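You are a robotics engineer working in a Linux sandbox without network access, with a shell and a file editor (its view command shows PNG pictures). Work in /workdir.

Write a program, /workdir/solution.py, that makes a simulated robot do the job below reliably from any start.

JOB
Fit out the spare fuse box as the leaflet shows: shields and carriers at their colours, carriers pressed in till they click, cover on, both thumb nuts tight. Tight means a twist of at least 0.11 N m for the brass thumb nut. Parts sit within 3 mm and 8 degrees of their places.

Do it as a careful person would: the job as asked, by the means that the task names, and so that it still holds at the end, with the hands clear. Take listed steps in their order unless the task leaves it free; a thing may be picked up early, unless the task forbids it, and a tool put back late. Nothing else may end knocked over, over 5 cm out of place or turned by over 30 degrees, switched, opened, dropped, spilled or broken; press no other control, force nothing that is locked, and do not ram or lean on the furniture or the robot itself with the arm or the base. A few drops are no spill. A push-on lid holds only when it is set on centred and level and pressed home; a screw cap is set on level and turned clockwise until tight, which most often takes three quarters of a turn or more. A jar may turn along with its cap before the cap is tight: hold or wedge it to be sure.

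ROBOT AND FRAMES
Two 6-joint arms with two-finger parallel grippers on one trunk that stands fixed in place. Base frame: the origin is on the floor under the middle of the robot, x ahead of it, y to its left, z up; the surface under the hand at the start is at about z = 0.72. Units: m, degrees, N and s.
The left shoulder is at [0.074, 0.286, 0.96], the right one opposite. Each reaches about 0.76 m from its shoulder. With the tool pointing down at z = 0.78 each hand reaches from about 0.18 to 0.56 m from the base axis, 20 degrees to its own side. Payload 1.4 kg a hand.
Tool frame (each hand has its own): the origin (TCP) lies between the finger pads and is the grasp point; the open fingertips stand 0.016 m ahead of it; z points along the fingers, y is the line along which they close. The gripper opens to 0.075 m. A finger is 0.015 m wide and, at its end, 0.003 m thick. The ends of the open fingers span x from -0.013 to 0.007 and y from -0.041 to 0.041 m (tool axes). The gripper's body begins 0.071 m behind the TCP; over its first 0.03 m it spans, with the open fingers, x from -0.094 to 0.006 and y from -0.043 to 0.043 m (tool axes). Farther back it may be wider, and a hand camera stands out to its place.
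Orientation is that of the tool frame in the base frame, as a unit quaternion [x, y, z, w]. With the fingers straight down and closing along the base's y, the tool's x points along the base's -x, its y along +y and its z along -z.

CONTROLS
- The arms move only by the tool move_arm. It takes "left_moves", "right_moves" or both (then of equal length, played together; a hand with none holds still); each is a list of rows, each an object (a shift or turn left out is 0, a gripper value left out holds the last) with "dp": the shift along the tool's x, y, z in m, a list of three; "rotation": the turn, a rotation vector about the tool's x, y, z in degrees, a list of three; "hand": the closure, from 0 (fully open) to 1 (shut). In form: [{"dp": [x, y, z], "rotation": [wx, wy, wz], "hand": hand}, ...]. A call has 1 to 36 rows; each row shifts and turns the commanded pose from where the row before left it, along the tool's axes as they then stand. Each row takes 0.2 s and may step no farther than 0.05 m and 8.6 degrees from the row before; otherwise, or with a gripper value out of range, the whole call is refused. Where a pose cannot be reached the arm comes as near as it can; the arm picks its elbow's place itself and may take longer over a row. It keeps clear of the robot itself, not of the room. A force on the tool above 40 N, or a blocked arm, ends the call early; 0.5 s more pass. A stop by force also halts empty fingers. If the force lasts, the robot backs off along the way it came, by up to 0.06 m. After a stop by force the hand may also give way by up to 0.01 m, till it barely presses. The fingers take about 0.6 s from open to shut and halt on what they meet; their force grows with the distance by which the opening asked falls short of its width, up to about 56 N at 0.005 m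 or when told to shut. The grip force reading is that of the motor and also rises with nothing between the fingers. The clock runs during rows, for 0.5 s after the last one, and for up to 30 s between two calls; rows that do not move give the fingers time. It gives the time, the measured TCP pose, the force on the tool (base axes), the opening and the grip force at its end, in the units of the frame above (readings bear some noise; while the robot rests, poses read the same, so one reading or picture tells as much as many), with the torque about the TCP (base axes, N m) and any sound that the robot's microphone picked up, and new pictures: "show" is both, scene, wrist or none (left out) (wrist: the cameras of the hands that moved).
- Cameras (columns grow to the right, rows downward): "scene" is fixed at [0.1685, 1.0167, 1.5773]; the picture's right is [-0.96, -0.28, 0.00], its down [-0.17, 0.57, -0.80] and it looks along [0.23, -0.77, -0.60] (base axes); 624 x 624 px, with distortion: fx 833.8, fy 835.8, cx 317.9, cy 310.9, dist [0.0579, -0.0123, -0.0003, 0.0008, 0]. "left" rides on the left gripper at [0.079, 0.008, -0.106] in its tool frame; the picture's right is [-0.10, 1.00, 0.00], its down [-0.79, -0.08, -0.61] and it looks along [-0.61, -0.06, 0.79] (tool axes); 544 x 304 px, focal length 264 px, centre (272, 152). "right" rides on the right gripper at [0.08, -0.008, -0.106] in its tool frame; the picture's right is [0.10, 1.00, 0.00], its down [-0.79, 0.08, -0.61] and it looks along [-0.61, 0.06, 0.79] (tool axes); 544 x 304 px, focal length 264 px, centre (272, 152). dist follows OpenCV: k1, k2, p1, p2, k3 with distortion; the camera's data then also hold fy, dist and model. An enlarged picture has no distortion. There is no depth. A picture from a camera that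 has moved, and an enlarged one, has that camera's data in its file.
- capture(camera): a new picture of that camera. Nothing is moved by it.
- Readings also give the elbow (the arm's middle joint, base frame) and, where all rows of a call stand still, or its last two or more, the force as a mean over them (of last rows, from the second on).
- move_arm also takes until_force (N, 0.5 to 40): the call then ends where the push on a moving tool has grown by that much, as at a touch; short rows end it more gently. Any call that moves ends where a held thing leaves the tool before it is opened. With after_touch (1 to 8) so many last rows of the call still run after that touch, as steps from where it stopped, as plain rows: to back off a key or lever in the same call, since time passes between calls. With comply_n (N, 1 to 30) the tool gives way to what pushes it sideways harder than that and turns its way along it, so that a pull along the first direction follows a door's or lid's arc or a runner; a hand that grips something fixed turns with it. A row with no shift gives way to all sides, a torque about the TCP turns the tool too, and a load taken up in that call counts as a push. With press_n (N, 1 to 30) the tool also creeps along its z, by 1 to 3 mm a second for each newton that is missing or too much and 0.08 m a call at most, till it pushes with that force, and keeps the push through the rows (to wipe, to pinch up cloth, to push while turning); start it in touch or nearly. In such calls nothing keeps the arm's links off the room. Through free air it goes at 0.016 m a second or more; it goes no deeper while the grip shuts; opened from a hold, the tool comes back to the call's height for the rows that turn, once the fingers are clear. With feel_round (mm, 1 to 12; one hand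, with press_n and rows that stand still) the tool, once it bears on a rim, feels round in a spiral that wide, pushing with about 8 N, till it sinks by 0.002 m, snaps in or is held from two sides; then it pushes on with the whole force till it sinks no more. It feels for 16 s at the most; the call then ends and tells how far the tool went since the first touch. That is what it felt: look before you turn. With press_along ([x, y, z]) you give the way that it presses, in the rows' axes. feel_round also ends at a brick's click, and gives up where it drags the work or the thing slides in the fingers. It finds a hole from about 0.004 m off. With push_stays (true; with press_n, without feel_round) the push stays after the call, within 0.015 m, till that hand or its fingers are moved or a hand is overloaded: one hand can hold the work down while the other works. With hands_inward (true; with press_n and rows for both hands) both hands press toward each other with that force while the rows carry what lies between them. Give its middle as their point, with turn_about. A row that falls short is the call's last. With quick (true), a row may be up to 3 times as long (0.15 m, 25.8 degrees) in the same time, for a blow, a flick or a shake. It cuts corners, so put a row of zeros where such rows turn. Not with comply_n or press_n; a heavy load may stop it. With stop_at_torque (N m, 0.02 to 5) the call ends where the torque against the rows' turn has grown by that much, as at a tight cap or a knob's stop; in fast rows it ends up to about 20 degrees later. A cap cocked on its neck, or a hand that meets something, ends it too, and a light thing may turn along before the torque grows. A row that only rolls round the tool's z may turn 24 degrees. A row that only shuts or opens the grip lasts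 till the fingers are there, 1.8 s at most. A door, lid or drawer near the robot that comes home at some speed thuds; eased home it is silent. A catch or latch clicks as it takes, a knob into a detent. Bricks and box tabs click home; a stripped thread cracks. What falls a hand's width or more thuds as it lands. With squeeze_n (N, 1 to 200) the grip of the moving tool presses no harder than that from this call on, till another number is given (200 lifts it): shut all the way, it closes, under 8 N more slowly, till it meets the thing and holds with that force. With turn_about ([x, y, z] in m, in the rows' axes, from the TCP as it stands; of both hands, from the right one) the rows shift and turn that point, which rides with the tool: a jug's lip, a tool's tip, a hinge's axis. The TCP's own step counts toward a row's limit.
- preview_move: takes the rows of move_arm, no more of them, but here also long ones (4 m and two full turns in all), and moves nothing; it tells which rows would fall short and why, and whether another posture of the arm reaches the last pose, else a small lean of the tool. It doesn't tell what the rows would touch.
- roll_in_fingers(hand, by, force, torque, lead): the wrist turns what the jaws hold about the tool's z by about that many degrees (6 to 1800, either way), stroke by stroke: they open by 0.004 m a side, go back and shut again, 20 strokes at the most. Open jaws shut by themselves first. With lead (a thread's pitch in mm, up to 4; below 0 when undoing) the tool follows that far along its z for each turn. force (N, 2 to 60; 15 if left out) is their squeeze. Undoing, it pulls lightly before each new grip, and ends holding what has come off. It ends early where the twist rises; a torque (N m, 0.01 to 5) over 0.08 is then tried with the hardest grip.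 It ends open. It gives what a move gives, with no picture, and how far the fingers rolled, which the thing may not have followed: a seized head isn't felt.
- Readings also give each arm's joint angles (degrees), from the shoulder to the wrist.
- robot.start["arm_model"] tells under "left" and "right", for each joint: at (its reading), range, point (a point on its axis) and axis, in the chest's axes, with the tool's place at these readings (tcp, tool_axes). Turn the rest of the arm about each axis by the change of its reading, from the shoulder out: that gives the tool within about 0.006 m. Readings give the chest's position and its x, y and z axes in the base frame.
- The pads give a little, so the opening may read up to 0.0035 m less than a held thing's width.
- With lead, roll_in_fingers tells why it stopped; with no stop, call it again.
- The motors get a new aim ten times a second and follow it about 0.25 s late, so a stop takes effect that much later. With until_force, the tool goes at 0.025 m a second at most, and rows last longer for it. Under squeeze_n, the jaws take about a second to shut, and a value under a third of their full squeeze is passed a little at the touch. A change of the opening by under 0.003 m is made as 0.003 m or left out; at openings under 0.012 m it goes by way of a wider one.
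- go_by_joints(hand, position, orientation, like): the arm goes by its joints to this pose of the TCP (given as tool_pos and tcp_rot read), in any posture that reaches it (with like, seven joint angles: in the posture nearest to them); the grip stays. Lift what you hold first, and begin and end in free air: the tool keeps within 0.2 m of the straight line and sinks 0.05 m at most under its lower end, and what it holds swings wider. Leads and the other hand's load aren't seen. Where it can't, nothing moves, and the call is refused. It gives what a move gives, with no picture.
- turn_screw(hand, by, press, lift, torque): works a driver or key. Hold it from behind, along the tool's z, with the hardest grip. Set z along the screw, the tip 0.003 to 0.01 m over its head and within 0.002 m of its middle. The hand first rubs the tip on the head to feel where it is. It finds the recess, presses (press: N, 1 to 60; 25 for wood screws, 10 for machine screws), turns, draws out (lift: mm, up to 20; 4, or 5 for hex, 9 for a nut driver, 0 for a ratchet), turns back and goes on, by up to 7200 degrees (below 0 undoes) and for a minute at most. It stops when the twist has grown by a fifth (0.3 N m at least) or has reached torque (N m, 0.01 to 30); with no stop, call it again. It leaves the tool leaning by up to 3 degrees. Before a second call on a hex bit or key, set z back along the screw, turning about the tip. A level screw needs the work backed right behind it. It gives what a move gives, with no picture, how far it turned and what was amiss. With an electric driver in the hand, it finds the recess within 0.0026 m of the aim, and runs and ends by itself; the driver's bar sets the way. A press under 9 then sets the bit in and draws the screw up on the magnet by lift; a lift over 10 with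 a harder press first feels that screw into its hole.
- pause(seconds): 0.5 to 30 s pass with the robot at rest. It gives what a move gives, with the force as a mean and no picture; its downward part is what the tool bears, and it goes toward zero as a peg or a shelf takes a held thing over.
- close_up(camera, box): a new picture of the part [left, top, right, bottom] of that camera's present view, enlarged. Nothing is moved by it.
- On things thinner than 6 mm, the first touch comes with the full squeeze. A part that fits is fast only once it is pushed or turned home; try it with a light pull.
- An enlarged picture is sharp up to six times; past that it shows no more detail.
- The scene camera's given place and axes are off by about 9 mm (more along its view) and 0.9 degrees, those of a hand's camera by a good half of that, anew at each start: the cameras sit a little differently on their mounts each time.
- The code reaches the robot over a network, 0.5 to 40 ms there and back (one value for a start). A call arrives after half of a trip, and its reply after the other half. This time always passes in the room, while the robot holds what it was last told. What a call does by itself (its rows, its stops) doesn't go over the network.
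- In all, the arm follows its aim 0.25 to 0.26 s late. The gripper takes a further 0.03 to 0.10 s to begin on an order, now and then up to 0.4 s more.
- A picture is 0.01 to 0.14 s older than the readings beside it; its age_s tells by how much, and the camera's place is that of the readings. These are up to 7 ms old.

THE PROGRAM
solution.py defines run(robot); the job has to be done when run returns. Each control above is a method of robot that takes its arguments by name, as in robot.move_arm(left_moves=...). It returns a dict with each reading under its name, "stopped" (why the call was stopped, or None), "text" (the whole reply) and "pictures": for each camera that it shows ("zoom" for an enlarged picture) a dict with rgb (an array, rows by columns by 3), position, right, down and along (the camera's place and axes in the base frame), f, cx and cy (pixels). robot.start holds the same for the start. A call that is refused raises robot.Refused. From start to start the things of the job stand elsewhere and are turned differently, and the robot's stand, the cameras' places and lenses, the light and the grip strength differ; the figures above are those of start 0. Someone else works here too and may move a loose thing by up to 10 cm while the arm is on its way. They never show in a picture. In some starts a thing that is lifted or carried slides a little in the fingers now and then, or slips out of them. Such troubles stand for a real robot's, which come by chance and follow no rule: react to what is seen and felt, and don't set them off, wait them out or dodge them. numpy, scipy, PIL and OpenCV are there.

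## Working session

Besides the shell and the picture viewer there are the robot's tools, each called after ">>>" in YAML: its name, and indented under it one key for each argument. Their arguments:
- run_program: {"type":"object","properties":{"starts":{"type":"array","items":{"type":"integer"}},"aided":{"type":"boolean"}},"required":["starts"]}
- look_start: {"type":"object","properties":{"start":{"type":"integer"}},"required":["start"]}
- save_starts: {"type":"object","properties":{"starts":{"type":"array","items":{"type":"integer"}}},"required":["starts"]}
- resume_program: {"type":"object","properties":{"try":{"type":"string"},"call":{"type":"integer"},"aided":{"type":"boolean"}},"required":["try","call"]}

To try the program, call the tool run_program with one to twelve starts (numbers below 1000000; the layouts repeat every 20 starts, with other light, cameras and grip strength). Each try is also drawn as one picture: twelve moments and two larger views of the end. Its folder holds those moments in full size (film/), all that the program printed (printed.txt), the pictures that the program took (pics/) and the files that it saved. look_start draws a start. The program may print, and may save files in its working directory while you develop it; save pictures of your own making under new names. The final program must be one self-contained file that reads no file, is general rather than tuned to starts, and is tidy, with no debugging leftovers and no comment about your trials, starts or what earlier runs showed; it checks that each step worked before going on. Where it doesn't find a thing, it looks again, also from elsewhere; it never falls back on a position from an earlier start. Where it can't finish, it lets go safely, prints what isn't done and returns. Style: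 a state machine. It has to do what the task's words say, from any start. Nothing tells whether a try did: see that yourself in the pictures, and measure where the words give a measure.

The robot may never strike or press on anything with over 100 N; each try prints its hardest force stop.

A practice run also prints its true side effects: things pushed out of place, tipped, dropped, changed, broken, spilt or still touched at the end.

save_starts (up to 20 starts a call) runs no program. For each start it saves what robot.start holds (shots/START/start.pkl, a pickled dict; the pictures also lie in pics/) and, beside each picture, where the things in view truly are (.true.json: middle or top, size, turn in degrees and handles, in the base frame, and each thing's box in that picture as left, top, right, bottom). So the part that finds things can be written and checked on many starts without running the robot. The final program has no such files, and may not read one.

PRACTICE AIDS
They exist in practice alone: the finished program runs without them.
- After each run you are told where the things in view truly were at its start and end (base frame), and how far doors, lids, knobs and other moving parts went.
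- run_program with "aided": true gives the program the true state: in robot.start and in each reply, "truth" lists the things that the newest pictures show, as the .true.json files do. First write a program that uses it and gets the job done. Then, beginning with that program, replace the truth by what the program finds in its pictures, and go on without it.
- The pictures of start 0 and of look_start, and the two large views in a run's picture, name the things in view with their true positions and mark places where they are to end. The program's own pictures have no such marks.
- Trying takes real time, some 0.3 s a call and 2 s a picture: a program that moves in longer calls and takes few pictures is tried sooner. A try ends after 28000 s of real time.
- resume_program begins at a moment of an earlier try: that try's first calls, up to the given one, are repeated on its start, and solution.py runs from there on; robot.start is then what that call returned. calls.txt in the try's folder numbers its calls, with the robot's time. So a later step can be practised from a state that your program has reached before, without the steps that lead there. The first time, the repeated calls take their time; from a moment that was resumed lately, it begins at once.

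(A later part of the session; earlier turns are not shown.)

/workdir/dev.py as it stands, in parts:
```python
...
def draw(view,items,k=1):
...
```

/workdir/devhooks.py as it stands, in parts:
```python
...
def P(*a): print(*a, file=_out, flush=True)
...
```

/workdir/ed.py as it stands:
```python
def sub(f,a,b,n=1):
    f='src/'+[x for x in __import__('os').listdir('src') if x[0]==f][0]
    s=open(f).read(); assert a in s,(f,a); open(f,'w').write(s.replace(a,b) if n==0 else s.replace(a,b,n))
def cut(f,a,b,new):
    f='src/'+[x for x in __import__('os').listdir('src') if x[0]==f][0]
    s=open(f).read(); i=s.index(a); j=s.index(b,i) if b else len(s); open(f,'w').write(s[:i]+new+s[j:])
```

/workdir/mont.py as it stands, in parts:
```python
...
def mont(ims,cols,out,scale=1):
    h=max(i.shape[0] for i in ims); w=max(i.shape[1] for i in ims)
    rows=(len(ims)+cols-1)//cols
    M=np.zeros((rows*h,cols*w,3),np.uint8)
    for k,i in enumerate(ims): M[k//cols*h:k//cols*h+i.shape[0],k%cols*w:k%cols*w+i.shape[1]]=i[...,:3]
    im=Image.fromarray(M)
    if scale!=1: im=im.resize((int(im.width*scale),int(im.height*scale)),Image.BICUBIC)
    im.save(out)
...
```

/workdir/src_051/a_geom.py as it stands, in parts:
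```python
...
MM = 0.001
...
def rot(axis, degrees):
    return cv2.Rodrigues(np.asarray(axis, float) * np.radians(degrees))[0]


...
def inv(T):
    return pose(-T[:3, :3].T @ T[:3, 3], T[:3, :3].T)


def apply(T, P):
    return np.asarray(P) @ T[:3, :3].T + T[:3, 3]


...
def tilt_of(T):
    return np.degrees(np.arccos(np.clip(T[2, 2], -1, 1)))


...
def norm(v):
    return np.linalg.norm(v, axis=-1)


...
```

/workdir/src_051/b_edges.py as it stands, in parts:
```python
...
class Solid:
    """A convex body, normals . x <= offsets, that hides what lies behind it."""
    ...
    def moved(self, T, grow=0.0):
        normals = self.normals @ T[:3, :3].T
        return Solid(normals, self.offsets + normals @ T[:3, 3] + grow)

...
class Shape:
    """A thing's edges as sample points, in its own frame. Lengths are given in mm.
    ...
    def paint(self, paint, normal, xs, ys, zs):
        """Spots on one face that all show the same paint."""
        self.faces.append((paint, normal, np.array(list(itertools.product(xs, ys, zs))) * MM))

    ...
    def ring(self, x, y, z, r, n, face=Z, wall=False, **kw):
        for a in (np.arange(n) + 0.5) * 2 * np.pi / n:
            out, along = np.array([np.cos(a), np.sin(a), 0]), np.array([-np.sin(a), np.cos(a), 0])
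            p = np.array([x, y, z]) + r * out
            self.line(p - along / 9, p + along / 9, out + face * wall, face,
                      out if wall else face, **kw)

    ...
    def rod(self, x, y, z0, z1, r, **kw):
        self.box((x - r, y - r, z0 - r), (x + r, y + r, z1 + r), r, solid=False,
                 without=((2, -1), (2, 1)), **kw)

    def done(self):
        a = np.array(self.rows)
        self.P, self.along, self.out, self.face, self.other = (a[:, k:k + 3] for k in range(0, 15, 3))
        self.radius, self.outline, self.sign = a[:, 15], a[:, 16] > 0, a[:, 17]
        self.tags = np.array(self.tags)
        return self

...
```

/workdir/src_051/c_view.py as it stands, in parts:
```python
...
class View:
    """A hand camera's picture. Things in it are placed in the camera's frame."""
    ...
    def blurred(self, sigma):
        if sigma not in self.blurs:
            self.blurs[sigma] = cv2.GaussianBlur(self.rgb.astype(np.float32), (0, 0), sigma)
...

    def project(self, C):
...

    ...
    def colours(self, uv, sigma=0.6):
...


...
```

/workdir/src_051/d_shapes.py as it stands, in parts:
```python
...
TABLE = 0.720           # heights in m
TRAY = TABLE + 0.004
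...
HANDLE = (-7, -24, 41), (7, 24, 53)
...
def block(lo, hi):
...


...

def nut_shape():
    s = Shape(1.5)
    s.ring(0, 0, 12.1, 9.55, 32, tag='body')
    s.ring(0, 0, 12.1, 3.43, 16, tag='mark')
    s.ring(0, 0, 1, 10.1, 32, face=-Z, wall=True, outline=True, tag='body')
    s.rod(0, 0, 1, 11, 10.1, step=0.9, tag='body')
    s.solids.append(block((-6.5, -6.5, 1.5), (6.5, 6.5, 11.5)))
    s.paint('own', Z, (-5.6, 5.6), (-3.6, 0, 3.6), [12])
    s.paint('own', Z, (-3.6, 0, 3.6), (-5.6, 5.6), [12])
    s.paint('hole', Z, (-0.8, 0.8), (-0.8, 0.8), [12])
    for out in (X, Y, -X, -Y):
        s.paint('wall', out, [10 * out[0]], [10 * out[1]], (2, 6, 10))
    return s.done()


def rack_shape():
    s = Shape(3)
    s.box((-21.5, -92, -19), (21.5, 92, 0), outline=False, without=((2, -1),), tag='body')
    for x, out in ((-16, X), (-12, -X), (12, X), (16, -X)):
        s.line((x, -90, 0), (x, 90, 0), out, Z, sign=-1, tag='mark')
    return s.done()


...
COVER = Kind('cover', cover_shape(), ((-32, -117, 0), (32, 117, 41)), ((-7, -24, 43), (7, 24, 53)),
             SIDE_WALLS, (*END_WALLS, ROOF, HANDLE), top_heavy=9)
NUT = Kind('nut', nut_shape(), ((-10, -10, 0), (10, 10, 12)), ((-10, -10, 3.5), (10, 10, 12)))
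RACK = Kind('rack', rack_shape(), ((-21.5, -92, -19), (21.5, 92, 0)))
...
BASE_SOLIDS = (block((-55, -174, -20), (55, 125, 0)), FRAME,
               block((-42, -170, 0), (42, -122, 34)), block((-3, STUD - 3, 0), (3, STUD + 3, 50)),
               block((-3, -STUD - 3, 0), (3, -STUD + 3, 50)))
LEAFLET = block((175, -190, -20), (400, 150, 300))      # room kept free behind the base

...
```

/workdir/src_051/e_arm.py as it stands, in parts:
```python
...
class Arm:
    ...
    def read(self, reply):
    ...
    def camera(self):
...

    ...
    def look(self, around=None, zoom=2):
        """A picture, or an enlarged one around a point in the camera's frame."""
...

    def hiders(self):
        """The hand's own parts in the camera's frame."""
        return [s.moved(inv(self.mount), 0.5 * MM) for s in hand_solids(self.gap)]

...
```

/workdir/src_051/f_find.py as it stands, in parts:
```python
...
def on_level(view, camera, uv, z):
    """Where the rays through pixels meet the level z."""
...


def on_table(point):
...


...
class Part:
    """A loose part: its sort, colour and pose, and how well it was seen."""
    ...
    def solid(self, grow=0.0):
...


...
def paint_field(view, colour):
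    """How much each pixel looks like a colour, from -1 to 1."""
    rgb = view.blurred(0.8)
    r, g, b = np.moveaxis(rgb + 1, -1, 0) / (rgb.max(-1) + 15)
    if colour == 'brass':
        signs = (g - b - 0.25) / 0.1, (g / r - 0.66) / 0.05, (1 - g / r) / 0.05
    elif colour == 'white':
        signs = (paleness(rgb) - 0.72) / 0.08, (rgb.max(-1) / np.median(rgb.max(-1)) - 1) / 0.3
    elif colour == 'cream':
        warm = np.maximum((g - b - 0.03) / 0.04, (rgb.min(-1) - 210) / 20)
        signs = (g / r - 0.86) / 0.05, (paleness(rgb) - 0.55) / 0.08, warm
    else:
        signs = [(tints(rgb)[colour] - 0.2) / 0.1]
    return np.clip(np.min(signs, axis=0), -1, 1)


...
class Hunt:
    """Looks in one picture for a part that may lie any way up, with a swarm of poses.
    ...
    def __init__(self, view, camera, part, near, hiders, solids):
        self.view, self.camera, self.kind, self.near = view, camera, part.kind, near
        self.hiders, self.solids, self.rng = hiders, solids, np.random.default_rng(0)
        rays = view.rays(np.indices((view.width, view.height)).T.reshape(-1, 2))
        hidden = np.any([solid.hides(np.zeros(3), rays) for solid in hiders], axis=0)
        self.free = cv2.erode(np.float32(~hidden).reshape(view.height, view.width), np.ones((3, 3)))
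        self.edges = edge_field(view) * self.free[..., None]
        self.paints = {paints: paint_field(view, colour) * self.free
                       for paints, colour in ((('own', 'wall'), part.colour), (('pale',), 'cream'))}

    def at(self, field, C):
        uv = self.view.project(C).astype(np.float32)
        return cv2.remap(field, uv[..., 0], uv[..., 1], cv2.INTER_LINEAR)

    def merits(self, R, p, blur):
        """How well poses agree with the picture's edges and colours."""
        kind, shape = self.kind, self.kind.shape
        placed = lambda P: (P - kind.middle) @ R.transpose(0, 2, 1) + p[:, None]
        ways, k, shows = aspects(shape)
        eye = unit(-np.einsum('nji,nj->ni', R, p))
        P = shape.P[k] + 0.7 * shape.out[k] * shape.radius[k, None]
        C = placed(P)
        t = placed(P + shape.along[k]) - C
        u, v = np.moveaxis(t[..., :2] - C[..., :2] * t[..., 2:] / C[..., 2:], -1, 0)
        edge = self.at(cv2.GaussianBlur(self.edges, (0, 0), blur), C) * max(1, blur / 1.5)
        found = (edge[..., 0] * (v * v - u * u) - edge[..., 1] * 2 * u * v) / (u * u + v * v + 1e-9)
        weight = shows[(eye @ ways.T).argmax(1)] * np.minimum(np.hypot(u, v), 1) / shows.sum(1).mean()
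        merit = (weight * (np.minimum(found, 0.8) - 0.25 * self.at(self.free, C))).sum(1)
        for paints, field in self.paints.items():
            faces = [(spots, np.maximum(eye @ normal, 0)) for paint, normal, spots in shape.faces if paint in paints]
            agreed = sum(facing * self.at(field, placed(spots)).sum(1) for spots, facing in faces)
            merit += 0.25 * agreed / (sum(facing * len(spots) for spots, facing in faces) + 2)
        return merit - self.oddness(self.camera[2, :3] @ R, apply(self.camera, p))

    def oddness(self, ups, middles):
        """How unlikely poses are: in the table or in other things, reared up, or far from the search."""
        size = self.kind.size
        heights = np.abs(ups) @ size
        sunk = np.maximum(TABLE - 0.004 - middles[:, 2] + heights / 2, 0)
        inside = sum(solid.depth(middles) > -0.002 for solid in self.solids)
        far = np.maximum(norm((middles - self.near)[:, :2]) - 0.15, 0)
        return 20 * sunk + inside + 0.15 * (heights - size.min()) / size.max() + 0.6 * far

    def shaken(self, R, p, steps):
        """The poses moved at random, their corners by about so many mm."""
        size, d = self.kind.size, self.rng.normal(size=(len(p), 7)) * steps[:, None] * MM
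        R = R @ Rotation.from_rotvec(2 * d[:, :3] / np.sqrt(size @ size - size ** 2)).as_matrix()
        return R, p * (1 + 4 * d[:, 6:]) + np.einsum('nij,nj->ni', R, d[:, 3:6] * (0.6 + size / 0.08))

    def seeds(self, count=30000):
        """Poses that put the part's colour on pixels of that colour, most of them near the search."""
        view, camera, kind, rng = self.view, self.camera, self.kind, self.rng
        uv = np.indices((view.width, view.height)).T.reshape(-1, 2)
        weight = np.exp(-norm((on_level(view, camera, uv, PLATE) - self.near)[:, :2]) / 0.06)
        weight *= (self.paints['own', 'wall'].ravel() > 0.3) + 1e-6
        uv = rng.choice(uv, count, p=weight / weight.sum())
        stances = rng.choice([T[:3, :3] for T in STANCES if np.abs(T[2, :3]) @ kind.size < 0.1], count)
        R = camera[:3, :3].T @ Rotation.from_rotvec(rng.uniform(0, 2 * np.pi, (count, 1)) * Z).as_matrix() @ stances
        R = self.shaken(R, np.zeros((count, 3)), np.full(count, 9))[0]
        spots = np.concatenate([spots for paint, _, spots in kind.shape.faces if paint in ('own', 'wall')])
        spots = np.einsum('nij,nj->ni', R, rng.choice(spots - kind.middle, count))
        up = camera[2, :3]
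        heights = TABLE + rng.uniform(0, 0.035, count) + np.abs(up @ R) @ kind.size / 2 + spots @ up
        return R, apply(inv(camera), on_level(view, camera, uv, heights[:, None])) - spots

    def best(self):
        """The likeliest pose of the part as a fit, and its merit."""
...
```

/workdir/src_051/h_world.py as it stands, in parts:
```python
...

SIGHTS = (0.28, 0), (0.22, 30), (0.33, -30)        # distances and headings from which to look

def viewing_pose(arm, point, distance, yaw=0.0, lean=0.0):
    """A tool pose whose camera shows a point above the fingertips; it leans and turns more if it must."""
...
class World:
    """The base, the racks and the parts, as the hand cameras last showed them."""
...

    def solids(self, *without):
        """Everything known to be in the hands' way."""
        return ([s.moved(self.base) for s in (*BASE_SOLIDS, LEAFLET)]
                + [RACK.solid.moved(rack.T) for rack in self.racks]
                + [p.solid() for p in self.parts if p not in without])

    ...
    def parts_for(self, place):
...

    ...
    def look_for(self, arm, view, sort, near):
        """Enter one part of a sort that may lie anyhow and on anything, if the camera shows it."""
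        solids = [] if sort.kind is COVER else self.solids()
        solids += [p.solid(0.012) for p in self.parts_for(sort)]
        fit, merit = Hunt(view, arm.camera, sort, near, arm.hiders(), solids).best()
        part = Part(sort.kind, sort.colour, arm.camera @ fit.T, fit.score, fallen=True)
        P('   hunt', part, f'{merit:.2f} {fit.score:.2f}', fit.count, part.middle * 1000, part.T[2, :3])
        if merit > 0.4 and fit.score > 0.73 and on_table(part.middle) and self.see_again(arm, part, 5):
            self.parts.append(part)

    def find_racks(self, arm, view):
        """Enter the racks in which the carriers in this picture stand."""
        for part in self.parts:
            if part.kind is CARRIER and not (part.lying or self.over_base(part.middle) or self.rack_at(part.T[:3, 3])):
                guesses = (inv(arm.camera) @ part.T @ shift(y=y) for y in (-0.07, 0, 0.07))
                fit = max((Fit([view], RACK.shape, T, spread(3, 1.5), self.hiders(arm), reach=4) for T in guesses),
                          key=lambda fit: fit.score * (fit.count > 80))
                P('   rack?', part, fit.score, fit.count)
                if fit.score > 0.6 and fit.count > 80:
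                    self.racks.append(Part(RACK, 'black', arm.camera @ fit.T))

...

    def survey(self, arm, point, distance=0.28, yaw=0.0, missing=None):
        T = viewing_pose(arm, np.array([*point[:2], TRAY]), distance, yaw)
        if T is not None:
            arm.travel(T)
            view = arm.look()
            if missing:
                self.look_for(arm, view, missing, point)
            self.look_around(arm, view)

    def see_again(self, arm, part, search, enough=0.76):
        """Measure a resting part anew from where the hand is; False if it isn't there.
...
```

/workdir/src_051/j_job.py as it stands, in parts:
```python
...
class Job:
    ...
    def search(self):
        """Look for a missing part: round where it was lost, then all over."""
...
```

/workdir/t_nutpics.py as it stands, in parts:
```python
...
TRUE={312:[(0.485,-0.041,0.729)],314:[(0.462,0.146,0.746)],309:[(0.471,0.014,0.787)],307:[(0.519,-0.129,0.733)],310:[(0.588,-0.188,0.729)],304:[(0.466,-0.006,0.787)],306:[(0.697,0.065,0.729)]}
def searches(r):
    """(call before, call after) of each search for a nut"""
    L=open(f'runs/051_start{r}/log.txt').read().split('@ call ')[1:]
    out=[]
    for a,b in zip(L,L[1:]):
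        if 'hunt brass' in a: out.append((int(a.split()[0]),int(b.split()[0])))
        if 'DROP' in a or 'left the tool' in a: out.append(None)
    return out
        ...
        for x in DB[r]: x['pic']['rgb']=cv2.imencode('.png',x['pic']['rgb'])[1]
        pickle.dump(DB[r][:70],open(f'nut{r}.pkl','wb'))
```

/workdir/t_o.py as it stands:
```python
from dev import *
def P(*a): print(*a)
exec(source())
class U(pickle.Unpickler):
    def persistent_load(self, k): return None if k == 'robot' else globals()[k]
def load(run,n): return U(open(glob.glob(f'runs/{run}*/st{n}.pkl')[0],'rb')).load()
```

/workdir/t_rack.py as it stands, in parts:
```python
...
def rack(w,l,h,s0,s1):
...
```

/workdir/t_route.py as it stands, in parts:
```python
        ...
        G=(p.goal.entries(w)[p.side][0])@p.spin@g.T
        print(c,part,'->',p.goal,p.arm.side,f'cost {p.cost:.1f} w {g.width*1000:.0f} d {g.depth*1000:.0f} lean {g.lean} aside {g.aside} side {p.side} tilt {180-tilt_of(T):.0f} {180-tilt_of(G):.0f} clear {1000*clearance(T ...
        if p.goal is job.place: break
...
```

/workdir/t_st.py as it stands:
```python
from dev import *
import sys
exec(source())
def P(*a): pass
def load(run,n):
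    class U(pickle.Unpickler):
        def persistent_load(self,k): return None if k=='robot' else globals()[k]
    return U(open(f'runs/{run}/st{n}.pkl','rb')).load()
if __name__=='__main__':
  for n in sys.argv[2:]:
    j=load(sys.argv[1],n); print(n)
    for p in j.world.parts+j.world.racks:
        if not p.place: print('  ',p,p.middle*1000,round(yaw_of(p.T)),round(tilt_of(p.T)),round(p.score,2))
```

View /workdir/v/a.png

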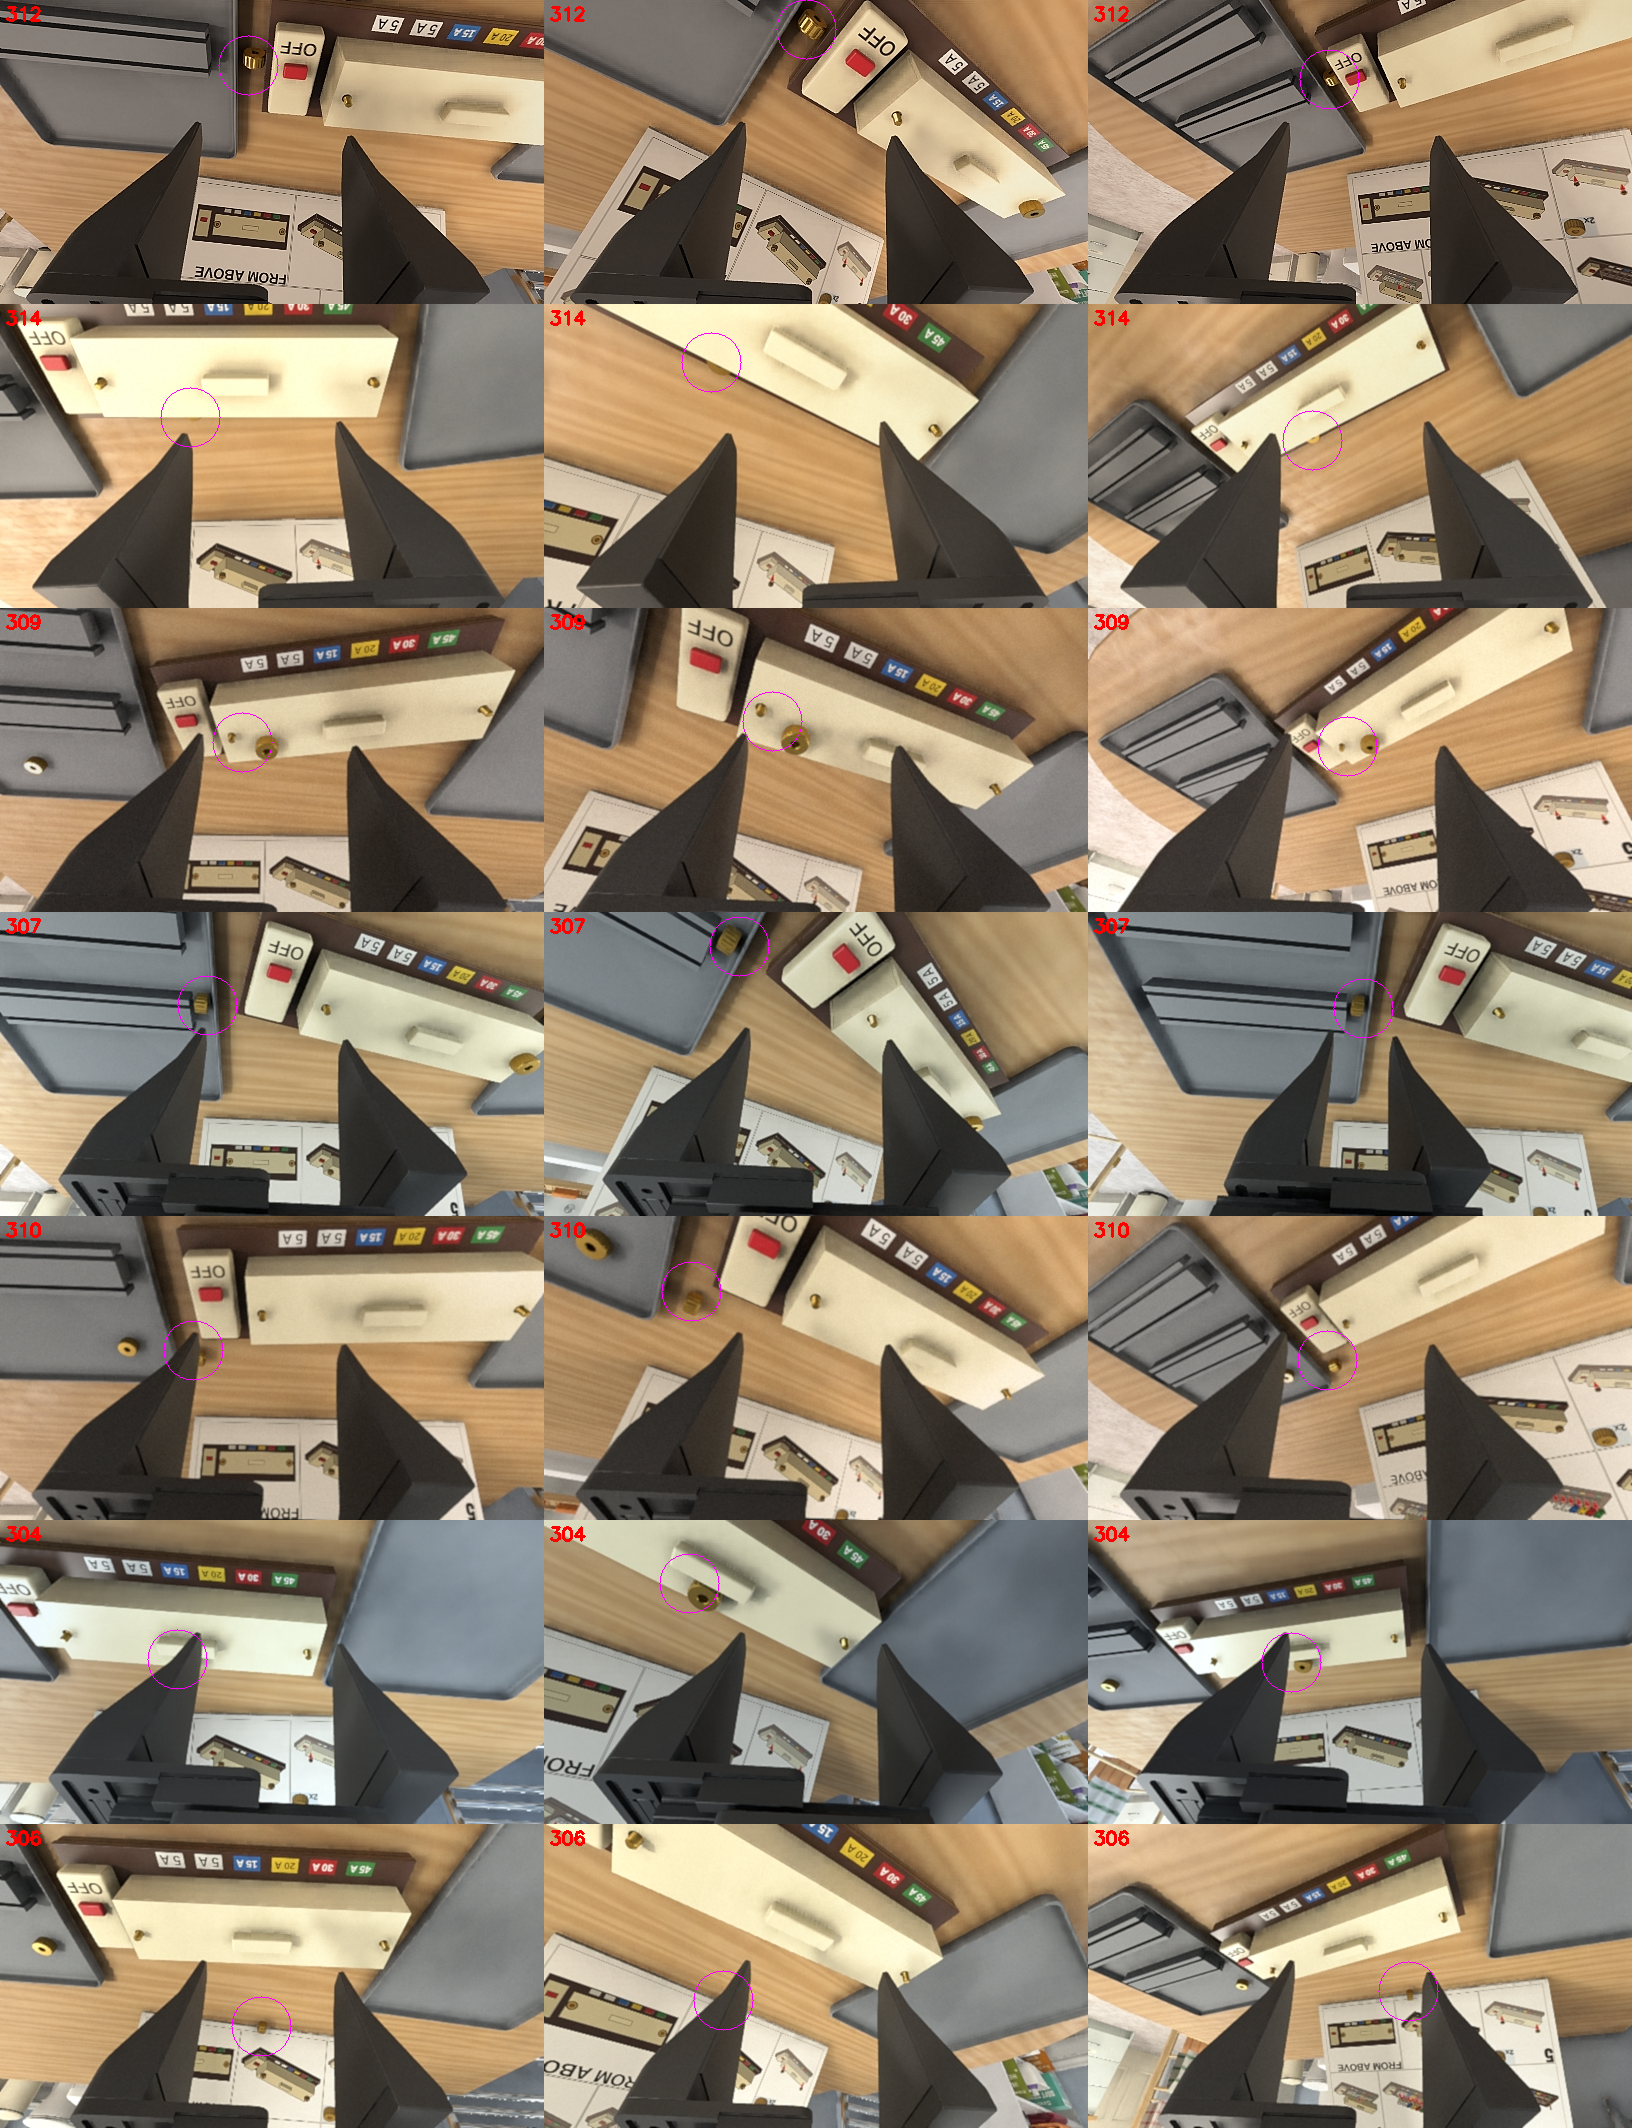

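```bash
cd /workdir && cat > e1.py <<'E'
from ed import *
sub('f',"""        signs = (g - b - 0.25) / 0.1, (g / r - 0.66) / 0.05, (1 - g / r) / 0.05
""","""        deep = (rgb[..., 1] - rgb[..., 2]) / (rgb[..., 1] + 12)
        around = cv2.medianBlur(np.uint8(255 * deep.clip(0, 1)), 61) / 255
        signs = (deep - around - 0.08) / 0.08, (deep - 0.3) / 0.1, (g / r - 0.58) / 0.05, (1 - g / r) / 0.05
""")
sub('f',"return np.clip(np.min(signs, axis=0), -1, 1)","return np.float32(np.min(signs, axis=0).clip(-1, 1))")
sub('f',"""    def merits(self, R, p, blur):
        \"\"\"How well poses agree with the picture's edges and colours.\"\"\"
        kind, shape""","""    def merits(self, R, p, blur):
        \"\"\"How well poses agree with the picture's edges and colours.\"\"\"
        if len(p) > 3000:
            return np.r_[self.merits(R[:3000], p[:3000], blur), self.merits(R[3000:], p[3000:], blur)]
        kind, shape""")
cut('f',"    def oddness(","    def shaken(",'''    def oddness(self, ups, middles):
        """How unlikely poses are: sunk into things or afloat, reared up, or far from the search."""
        size = self.kind.size
        heights = np.abs(ups) @ size
        low = middles[:, 2] - heights / 2
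        depth = np.max([solid.depth(middles) for solid in self.solids], axis=0)
        sunk = 20 * np.maximum(TABLE - 0.004 - low, 0) + (depth > -0.002) * (self.kind is not COVER)
        afloat = np.maximum(np.minimum(low - TRAY, -depth - size.max() / 2) - 0.004, 0)
        far = np.maximum(norm((middles - self.near)[:, :2]) - 0.15, 0)
        return sunk + 10 * afloat + 0.15 * (heights - size.min()) / size.max() + 0.6 * far

''')
sub('f',"rng.uniform(0, 0.035, count)","rng.uniform(0, 0.07 if kind is NUT else 0.035, count)")
cut('d',"def nut_shape():","def rack_shape","""def nut_shape():
    s = Shape(1.5)
    s.rod(0, 0, 1, 11, 10.1, step=0.9, tag='body')
    s.solids.append(Solid.around([(rot(Z, a) @ (9.2, 0, z)) * MM for a in range(0, 360, 30) for z in (1.5, 10.5)]))
    for side in (-1, 1):
        face, z = side * Z, 6 + 6 * side
        s.ring(0, 0, 6 + 6.1 * side, 9.55, 32, face, tag='body')
        s.ring(0, 0, 6 + 6.1 * side, 3.43, 16, face, tag='mark')
        s.ring(0, 0, 6 + 5 * side, 10.1, 32, face, wall=True, outline=True, tag='body')
        s.paint('own', face, (-5.6, 5.6), (-3.6, 0, 3.6), [z])
        s.paint('own', face, (-3.6, 0, 3.6), (-5.6, 5.6), [z])
        s.paint('hole', face, (-0.8, 0.8), (-0.8, 0.8), [z])
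    for out in (X, Y, -X, -Y):
        s.paint('wall', out, [10 * out[0]], [10 * out[1]], (2, 6, 10))
    return s.done()


""")
cut('h',"        solids = [] if sort.kind is COVER","        part = Part(sort.kind, sort.colour","""        decoys = [p.solid(0.005) for p in self.parts_for(sort)]
        if sort.kind is NUT:
            decoys.append(YELLOW_LABEL.moved(self.base))
        hiders = arm.hiders() + [decoy.moved(inv(arm.camera)) for decoy in decoys]
        fit, merit = Hunt(view, arm.camera, sort, near, hiders, self.solids()).best()
""")
sub('d',"LEAFLET = block(","YELLOW_LABEL = block((-55, 2, 0), (-37, 30, 1))\nLEAFLET = block(")
E
python3 e1.py; sed -n '/def ring/,/def box/p' src/b_edges.py
```

```text
    def ring(self, x, y, z, r, n, face=Z, wall=False, **kw):
        for a in (np.arange(n) + 0.5) * 2 * np.pi / n:
            out, along = np.array([np.cos(a), np.sin(a), 0]), np.array([-np.sin(a), np.cos(a), 0])
            p = np.array([x, y, z]) + r * out
            self.line(p - along / 9, p + along / 9, out + face * wall, face,
                      out if wall else face, **kw)

    def box(self, lo, hi, radius=0, outline=True, solid=True, without=(), **kw):
```

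```bash
cd /workdir && python3 - <<'E'
from ed import *
sub('d',"(rot(Z, a) @ (9.2, 0, z)) * MM for a in range(0, 360, 30) for z in (1.5, 10.5)","rot(Z, a) @ (10, 0, z) * MM for a in range(0, 360, 12) for z in (0, 12)")
E
cat > t_n1.py <<'E'
from t_nutpics import *
import time, resource
EP={312:3,314:2,309:2,307:2,310:2,304:1,306:1}
rs=[int(a) for a in sys.argv[2:]] or list(EP); N=int(sys.argv[1])
ims=[]
for r in rs:
    rows=[x for x in pickle.load(open(f'nut{r}.pkl','rb')) if r not in EP or x['ep']==EP[r]]
    for i,x in enumerate(rows[:N]):
        j=load(f'051_start{r}',x['call'][0]); b=load(f'051_start{r}',x['call'][1]); arm=b.arm; w=j.world
        im=cv2.imdecode(x['pic']['rgb'],1); v=View(dict(x['pic'],rgb=im))
        near=x['lead'] if x['lead'] is not None else on_level(v,arm.camera,(272,86),TRAY)
        got=[]
        _b=Hunt.best
        def best(self): got.append(_b(self)); got.append(self); return got[0]
        Hunt.best=best; World.see_again=lambda *a:True
        t=time.time(); w.look_for(arm,v,j.place if j.place.kind is NUT else j.places[-1],near); Hunt.best=_b
        (fit,merit),h=got; T=arm.camera@fit.T; m=apply(T,NUT.middle)
        print(r,i,f'{merit:.2f} {fit.score:.2f}',fit.count,m*1000,round(tilt_of(T)),'err',(m-TRUE[r][0])*1000 if r in TRUE else '',f'{time.time()-t:.1f}s')
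        c=v.project(apply(fit.T,NUT.middle)).astype(int)
        d=np.pad(draw(v,fit.traces,4),((120,120),(120,120),(0,0)))
        c=np.clip(c,0,(543,303)); d=d[c[1]*4:c[1]*4+240,c[0]*4:c[0]*4+240].copy()
        cv2.putText(d,f'{r}.{i} {merit:.2f} {fit.score:.2f}',(3,15),0,.5,(255,0,0),2); ims.append(d)
mont(ims,7,'v/a.png'); print(resource.getrusage(0).ru_maxrss/1e3)
E
OMP_NUM_THREADS=1 python3 t_n1.py 5
```

```text
312 0 0.14 0.71 86 [481.79 -35.61 720.63] 8 err [-3.21  5.39 -8.37] 2.7s
312 1 0.17 0.77 85 [481.23 -38.86 723.37] 89 err [-3.77  2.14 -5.63] 2.6s
312 2 0.14 0.72 46 [474.9  -31.86 740.03] 68 err [-10.1    9.14  11.03] 2.5s
312 3 0.09 0.79 31 [474.69 -43.98 731.82] 60 err [-10.31  -2.98   2.82] 2.5s
312 4 0.23 0.74 82 [474.44 -50.55 734.58] 90 err [-10.56  -9.55   5.58] 2.5s
314 0 -0.06 0.59 31 [484.63 309.4  739.46] 59 err [ 22.63 163.4   -6.54] 2.5s
314 1 0.09 0.54 46 [432.71 337.51 752.79] 51 err [-29.29 191.51   6.79] 2.5s
314 2 0.02 0.84 10 [369.09 292.83 751.82] 1 err [-92.91 146.83   5.82] 2.6s
314 3 -0.05 0.65 32 [446.12 106.13 773.56] 45 err [-15.88 -39.87  27.56] 2.5s
314 4 -0.06 0.53 55 [578.84 -38.47 739.3 ] 46 err [ 116.84 -184.47   -6.7 ] 2.4s
309 0 0.48 0.83 86 [476.62  35.45 784.05] 4 err [ 5.62 21.45 -2.95] 2.5s
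309 1 -0.51 0.81 85 [478.41  36.06 783.  ] 2 err [ 7.41 22.06 -4.  ] 2.5s
309 2 0.48 0.80 86 [478.22  37.98 785.39] 2 err [ 7.22 23.98 -1.61] 2.5s
309 3 0.31 0.79 85 [465.43  29.43 785.63] 8 err [-5.57 15.43 -1.37] 2.5s
309 4 -0.02 0.83 48 [ 560.87 -254.69  739.82] 6 err [  89.87 -268.69  -47.18] 2.5s
307 0 0.19 0.75 86 [ 520.62 -135.23  726.2 ] 12 err [ 1.62 -6.23 -6.8 ] 2.5s
307 1 0.32 0.82 79 [ 514.94 -137.98  739.58] 87 err [-4.06 -8.98  6.58] 2.5s
307 2 0.26 0.81 76 [ 514.93 -136.04  734.61] 89 err [-4.07 -7.04  1.61] 2.5s
307 3 0.27 0.79 76 [ 517.45 -137.23  733.17] 78 err [-1.55 -8.23  0.17] 2.5s
307 4 0.27 0.75 87 [ 521.7  -137.52  724.42] 13 err [ 2.7  -8.52 -8.58] 2.5s
310 0 0.05 0.77 28 [ 592.8  -183.05  734.43] 2 err [4.8  4.95 5.43] 2.5s
310 1 0.12 0.58 86 [ 598.15 -182.32  729.02] 11 err [10.15  5.68  0.02] 2.5s
310 2 0.33 0.75 86 [ 605.04 -184.59  722.89] 4 err [17.04  3.41 -6.11] 2.5s
310 3 -0.09 0.54 7 [431.91 -29.28 754.52] 32 err [-156.09  158.72   25.52] 2.6s
310 4 0.24 0.78 85 [ 596.64 -183.29  726.72] 84 err [ 8.64  4.71 -2.28] 2.5s
304 0 -0.15 0.79 35 [448.07 121.89 801.15] 73 err [-17.93 127.89  14.15] 2.5s
304 1 0.39 0.67 74 [485.1    3.63 769.77] 41 err [ 19.1    9.63 -17.23] 2.5s
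304 2 0.35 0.72 80 [508.8  -14.53 751.46] 47 err [ 42.8   -8.53 -35.54] 2.5s
304 3 -0.00 0.85 20 [446.41 -22.26 794.8 ] 2 err [-19.59 -16.26   7.8 ] 2.6s
304 4 0.07 0.65 73 [ 511.26 -352.35  735.34] 3 err [  45.26 -346.35  -51.66] 2.4s
306 0 0.03 0.76 77 [630.21  59.17 766.45] 31 err [-66.79  -5.83  37.45] 2.4s
306 1 0.08 0.84 48 [414.24  57.86 753.72] 70 err [-282.76   -7.14   24.72] 2.4s
306 2 0.01 0.85 48 [411.14  70.88 753.81] 55 err [-285.86    5.88   24.81] 2.5s
306 3 -0.11 0.77 47 [626.31   8.21 755.27] 20 err [-70.69 -56.79  26.27] 2.5s
306 4 0.04 0.62 79 [628.99 -13.18 768.52] 32 err [-68.01 -78.18  39.52] 2.6s
190.748
```

View /workdir/v/a.png

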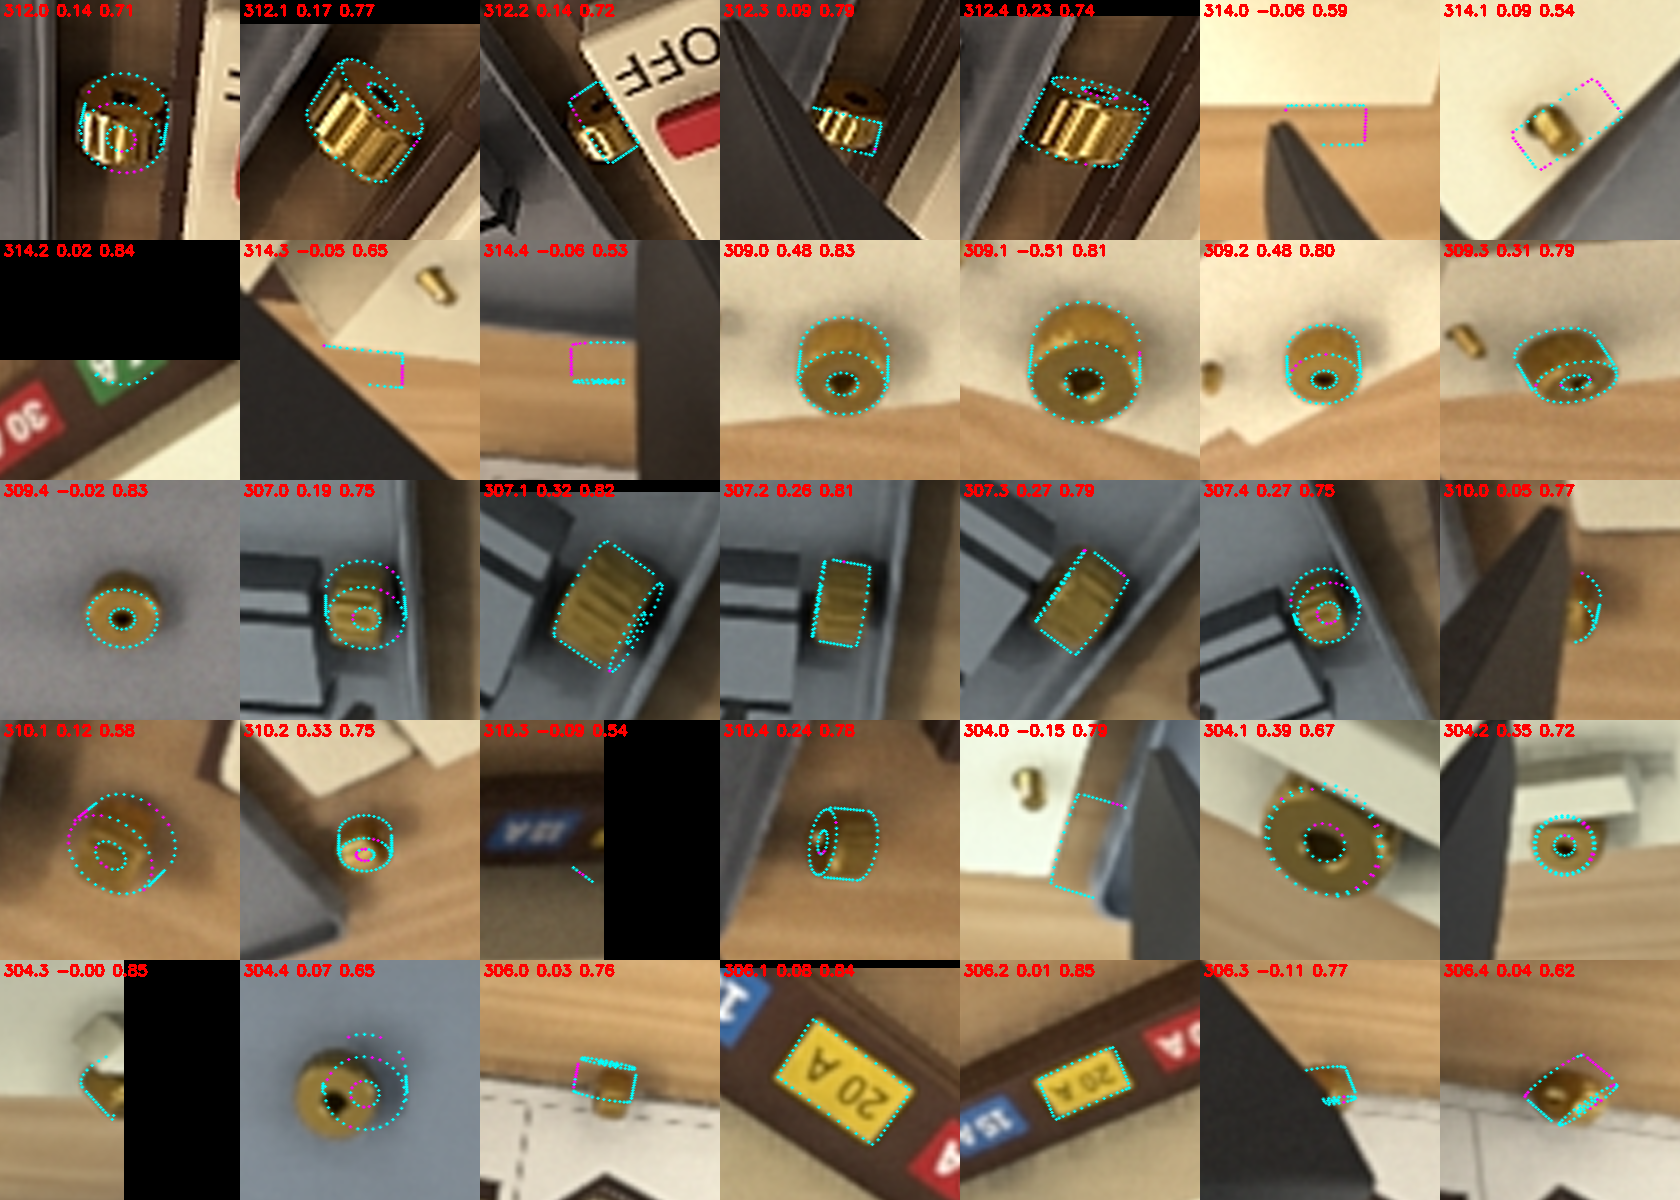

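```bash
cd /workdir && cat t_hunt.py | head -40; ls -la runs/*/log.pkl 2>/dev/null | awk '{print $5,$9}' | tail -30; cat runs/051_start312/calls.txt | sed -n '790,800p' | cut -c1-200
```

```text
from t_o import *
import sys,time
CASES={'a':(142,242,123),'b':(145,230,114),'c':(146,396,188),'d':(152,298,148),'e':(157,247,122),'f':(158,252,129),'g':(149,523,256),'h':(149,542,262),'i':(143,430,201),'j':(143,512,235),'k':(153,702,329),'l':(155,750,331),'m':(153,281,140),'n':(150,105,43),'o':(155,306,139),'p':(140,77,29)}
ims=[]
for c in sys.argv[1]:
    s,call,k=CASES[c]; job=load(f'041_start{s}',call); L=pickle.load(open(f'runs/041_start{s}/log.pkl','rb')); w=job.world
    for i in range(k,min(len(L),k+int(sys.argv[2]))):
        l=L[i]
        if l['zoom']: continue
        arm=job.left if l['side']=='left' else job.right; arm.q,arm.gap=l['q'],l['gap']
        v=View(l['pic']); t=time.time(); K=w.lost.kind
        near=on_level(v,arm.camera,np.array([272,86.]),TRAY)
        f,m=Hunt(v,arm.camera,w.lost,near,arm.hiders(),w.solids() if K is not COVER else []).best(); t1=time.time()-t; T=arm.camera@f.T
        if m>0.3 and f.score>0.6: print(c,i,w.lost,f'{t1:.1f}s m {m:.2f} fit {f.score:.2f} {f.count} mk {f.share("mark","blade","inside","handle")[0]:.2f} {convincing(f):d}',(apply(T,K.middle)*1000).round(),T[2,:3].round(1),flush=True)
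5 runs/017_start16/log.pkl
5 runs/017_start7/log.pkl
9979947 runs/018_start16/log.pkl
31368273 runs/021_start0/log.pkl
16932390 runs/022_start0/log.pkl
9466360 runs/023_start0/log.pkl
12459883 runs/026_start0/log.pkl
14946256 runs/027_start0/log.pkl
14437939 runs/028_start0/log.pkl
6960626 runs/029_start0/log.pkl
15405593 runs/030_start0/log.pkl
994122 runs/031_start0/log.pkl
1988096 runs/032_start0/log.pkl
18382128 runs/033_start0/log.pkl
1492702 runs/034_start0/log.pkl
24851246 runs/036_start0/log.pkl
34752829 runs/042_start142/log.pkl
16880429 runs/043_start145/log.pkl
34753674 runs/044_start146/log.pkl
26809677 runs/045_start152/log.pkl
18866728 runs/046_start143/log.pkl
192631273 runs/051_start301/log.pkl
271076425 runs/051_start304/log.pkl
253204851 runs/051_start306/log.pkl
217954221 runs/051_start307/log.pkl
190149772 runs/051_start308/log.pkl
268098226 runs/051_start310/log.pkl
221425865 runs/051_start311/log.pkl
220930995 runs/051_start313/log.pkl
160361385 runs/051_start315/log.pkl
790 1220.1 s move_arm
791 1221.8 s move_arm
792 1223.9 s move_arm
793 1224.7 s go_by_joints
794 1226.2 s move_arm
795 1228.7 s move_arm
796 1228.7 s capture
797 1235.4 s move_arm
798 1235.4 s capture
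799 1243.7 s move_arm
800 1243.7 s capture
```

```bash
cd /workdir && cat > e1.py <<'E'
from ed import *
sub('f',"deep.clip(0, 1)), 61)","deep.clip(0, 1)), 91)")
sub('f',"""    elif colour == 'white':
        signs""","""    elif colour == 'dark':
        signs = [(0.85 - rgb.sum(-1) / (view.blurred(6).sum(-1) + 1)) / 0.2]
    elif colour == 'white':
        signs""")
cut('f',"        self.paints = {paints","    def at(self","""        colours = {('own', 'wall'): part.colour, **({('hole',): 'dark'} if part.kind is NUT else {('pale',): 'cream'})}
        self.paints = {paints: paint_field(view, colour) * self.free for paints, colour in colours.items()}

""")
cut('f',"    def oddness(","    def shaken(",'''    def oddness(self, ups, middles):
        """How unlikely poses are: sunk into things or afloat, reared up, or far from the search."""
        size = self.kind.size
        heights = np.abs(ups) @ size
        low = middles[:, 2] - heights / 2
        depth = np.max([solid.depth(middles) for solid in self.solids], axis=0)
        sunk = np.maximum(TABLE - 0.004 - low, 0) + 8 * np.maximum(depth + 0.002, 0) * (self.kind is not COVER)
        afloat = np.maximum(np.minimum(low - TRAY, -depth - size.max() / 2) - 0.004, 0)
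        reared = np.sort(np.abs(ups))[:, 1] if self.kind is NUT else (heights - size.min()) / size.max()
        far = np.maximum(norm((middles - self.near)[:, :2]) - 0.15, 0)
        return 20 * sunk + 10 * afloat + 0.15 * reared + 0.6 * far

''')
cut('h',"    def solids(self","    def hiders(",'''    def bodies(self, *without):
        return ([s.moved(self.base) for s in BASE_SOLIDS] + [RACK.solid.moved(rack.T) for rack in self.racks]
                + [p.solid() for p in self.parts if p not in without]
                + [block(*HANDLE).moved(p.T) for p in self.parts if p.kind is COVER and p not in without])

    def solids(self, part):
        """Everything known to be in the way of a hand that handles this part."""
        leaflet = LEAFLET.moved(self.base)
        return self.bodies(part) + [leaflet] * bool(leaflet.depth(part.middle)[0] < -0.04)

''')
cut('h',"        decoys = [p.solid","    def find_racks","""        decoys = [p.solid(0.008) for p in self.parts_for(sort)]
        decoys += [YELLOW_LABEL.moved(self.base)] * (sort.kind is NUT)
        hiders = arm.hiders() + [decoy.moved(inv(arm.camera)) for decoy in decoys]
        fit, merit = Hunt(view, arm.camera, sort, near, hiders, self.bodies()).best()
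        if sort.kind is NUT and merit > 0:
            P('   wide', merit)
            view = arm.look(fit.T[:3, 3], np.clip(fit.T[2, 3] / 0.1, 2, 4))
            fit, merit = Hunt(view, arm.camera, sort, near, hiders, self.bodies()).best()
        part = Part(sort.kind, sort.colour, arm.camera @ fit.T, fit.score, fallen=True)
        P('   hunt', part, f'{merit:.2f} {fit.score:.2f}', fit.count, part.middle * 1000, part.T[2, :3])
        least = (0.2, 0.65) if sort.kind is NUT else (0.4, 0.73)
        if merit > least[0] and fit.score > least[1] and on_table(part.middle) and self.see_again(arm, part, 5):
            self.parts.append(part)

""")
sub('h',"SIGHTS = (0.28, 0), (0.22, 30), (0.33, -30)        # distances and headings from which to look",
"SIGHTS = (0.28, 0, 0), (0.22, 30, 0), (0.33, -30, 0), (0.2, 0, -35)     # distances, headings and leans to look from")
sub('h',"""distance=0.28, yaw=0.0, missing=None):
        T = viewing_pose(arm, np.array([*point[:2], TRAY]), distance, yaw)""","""distance=0.28, yaw=0.0, lean=0.0, missing=None):
        T = viewing_pose(arm, np.array([*point[:2], TRAY]), distance, yaw, lean)""")
E
python3 e1.py
python3 - <<'E'
import re
s=open('/workdir/t_n1.py').read()
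s=s.replace("World.see_again=lambda *a:True","World.see_again=lambda *a:True\n        def look(around=None,zoom=2):\n            size=np.array([544,304]); part=size//16*round(16/zoom); c=np.clip(v.project(np.asarray(around))-part/2,0,size-part).astype(int); k=544/part[0]\n            return View(dict(rgb=cv2.resize(im[c[1]:c[1]+part[1],c[0]:c[0]+part[0]],(544,304),interpolation=cv2.INTER_CUBIC),f=v.f*k,cx=(v.cx+.5-c[0])*k,cy=(v.cy+.5-c[1])*k))\n        arm.look=look")
open('/workdir/t_n1.py','w').write(s)
E
OMP_NUM_THREADS=1 python3 t_n1.py 5
```

```text
Traceback (most recent call last):
  File "/workdir/t_n1.py", line 21, in <module>
    (fit,merit),h=got; T=arm.camera@fit.T; m=apply(T,NUT.middle)
    ^^^^^^^^^^^^^
ValueError: too many values to unpack (expected 2)
```

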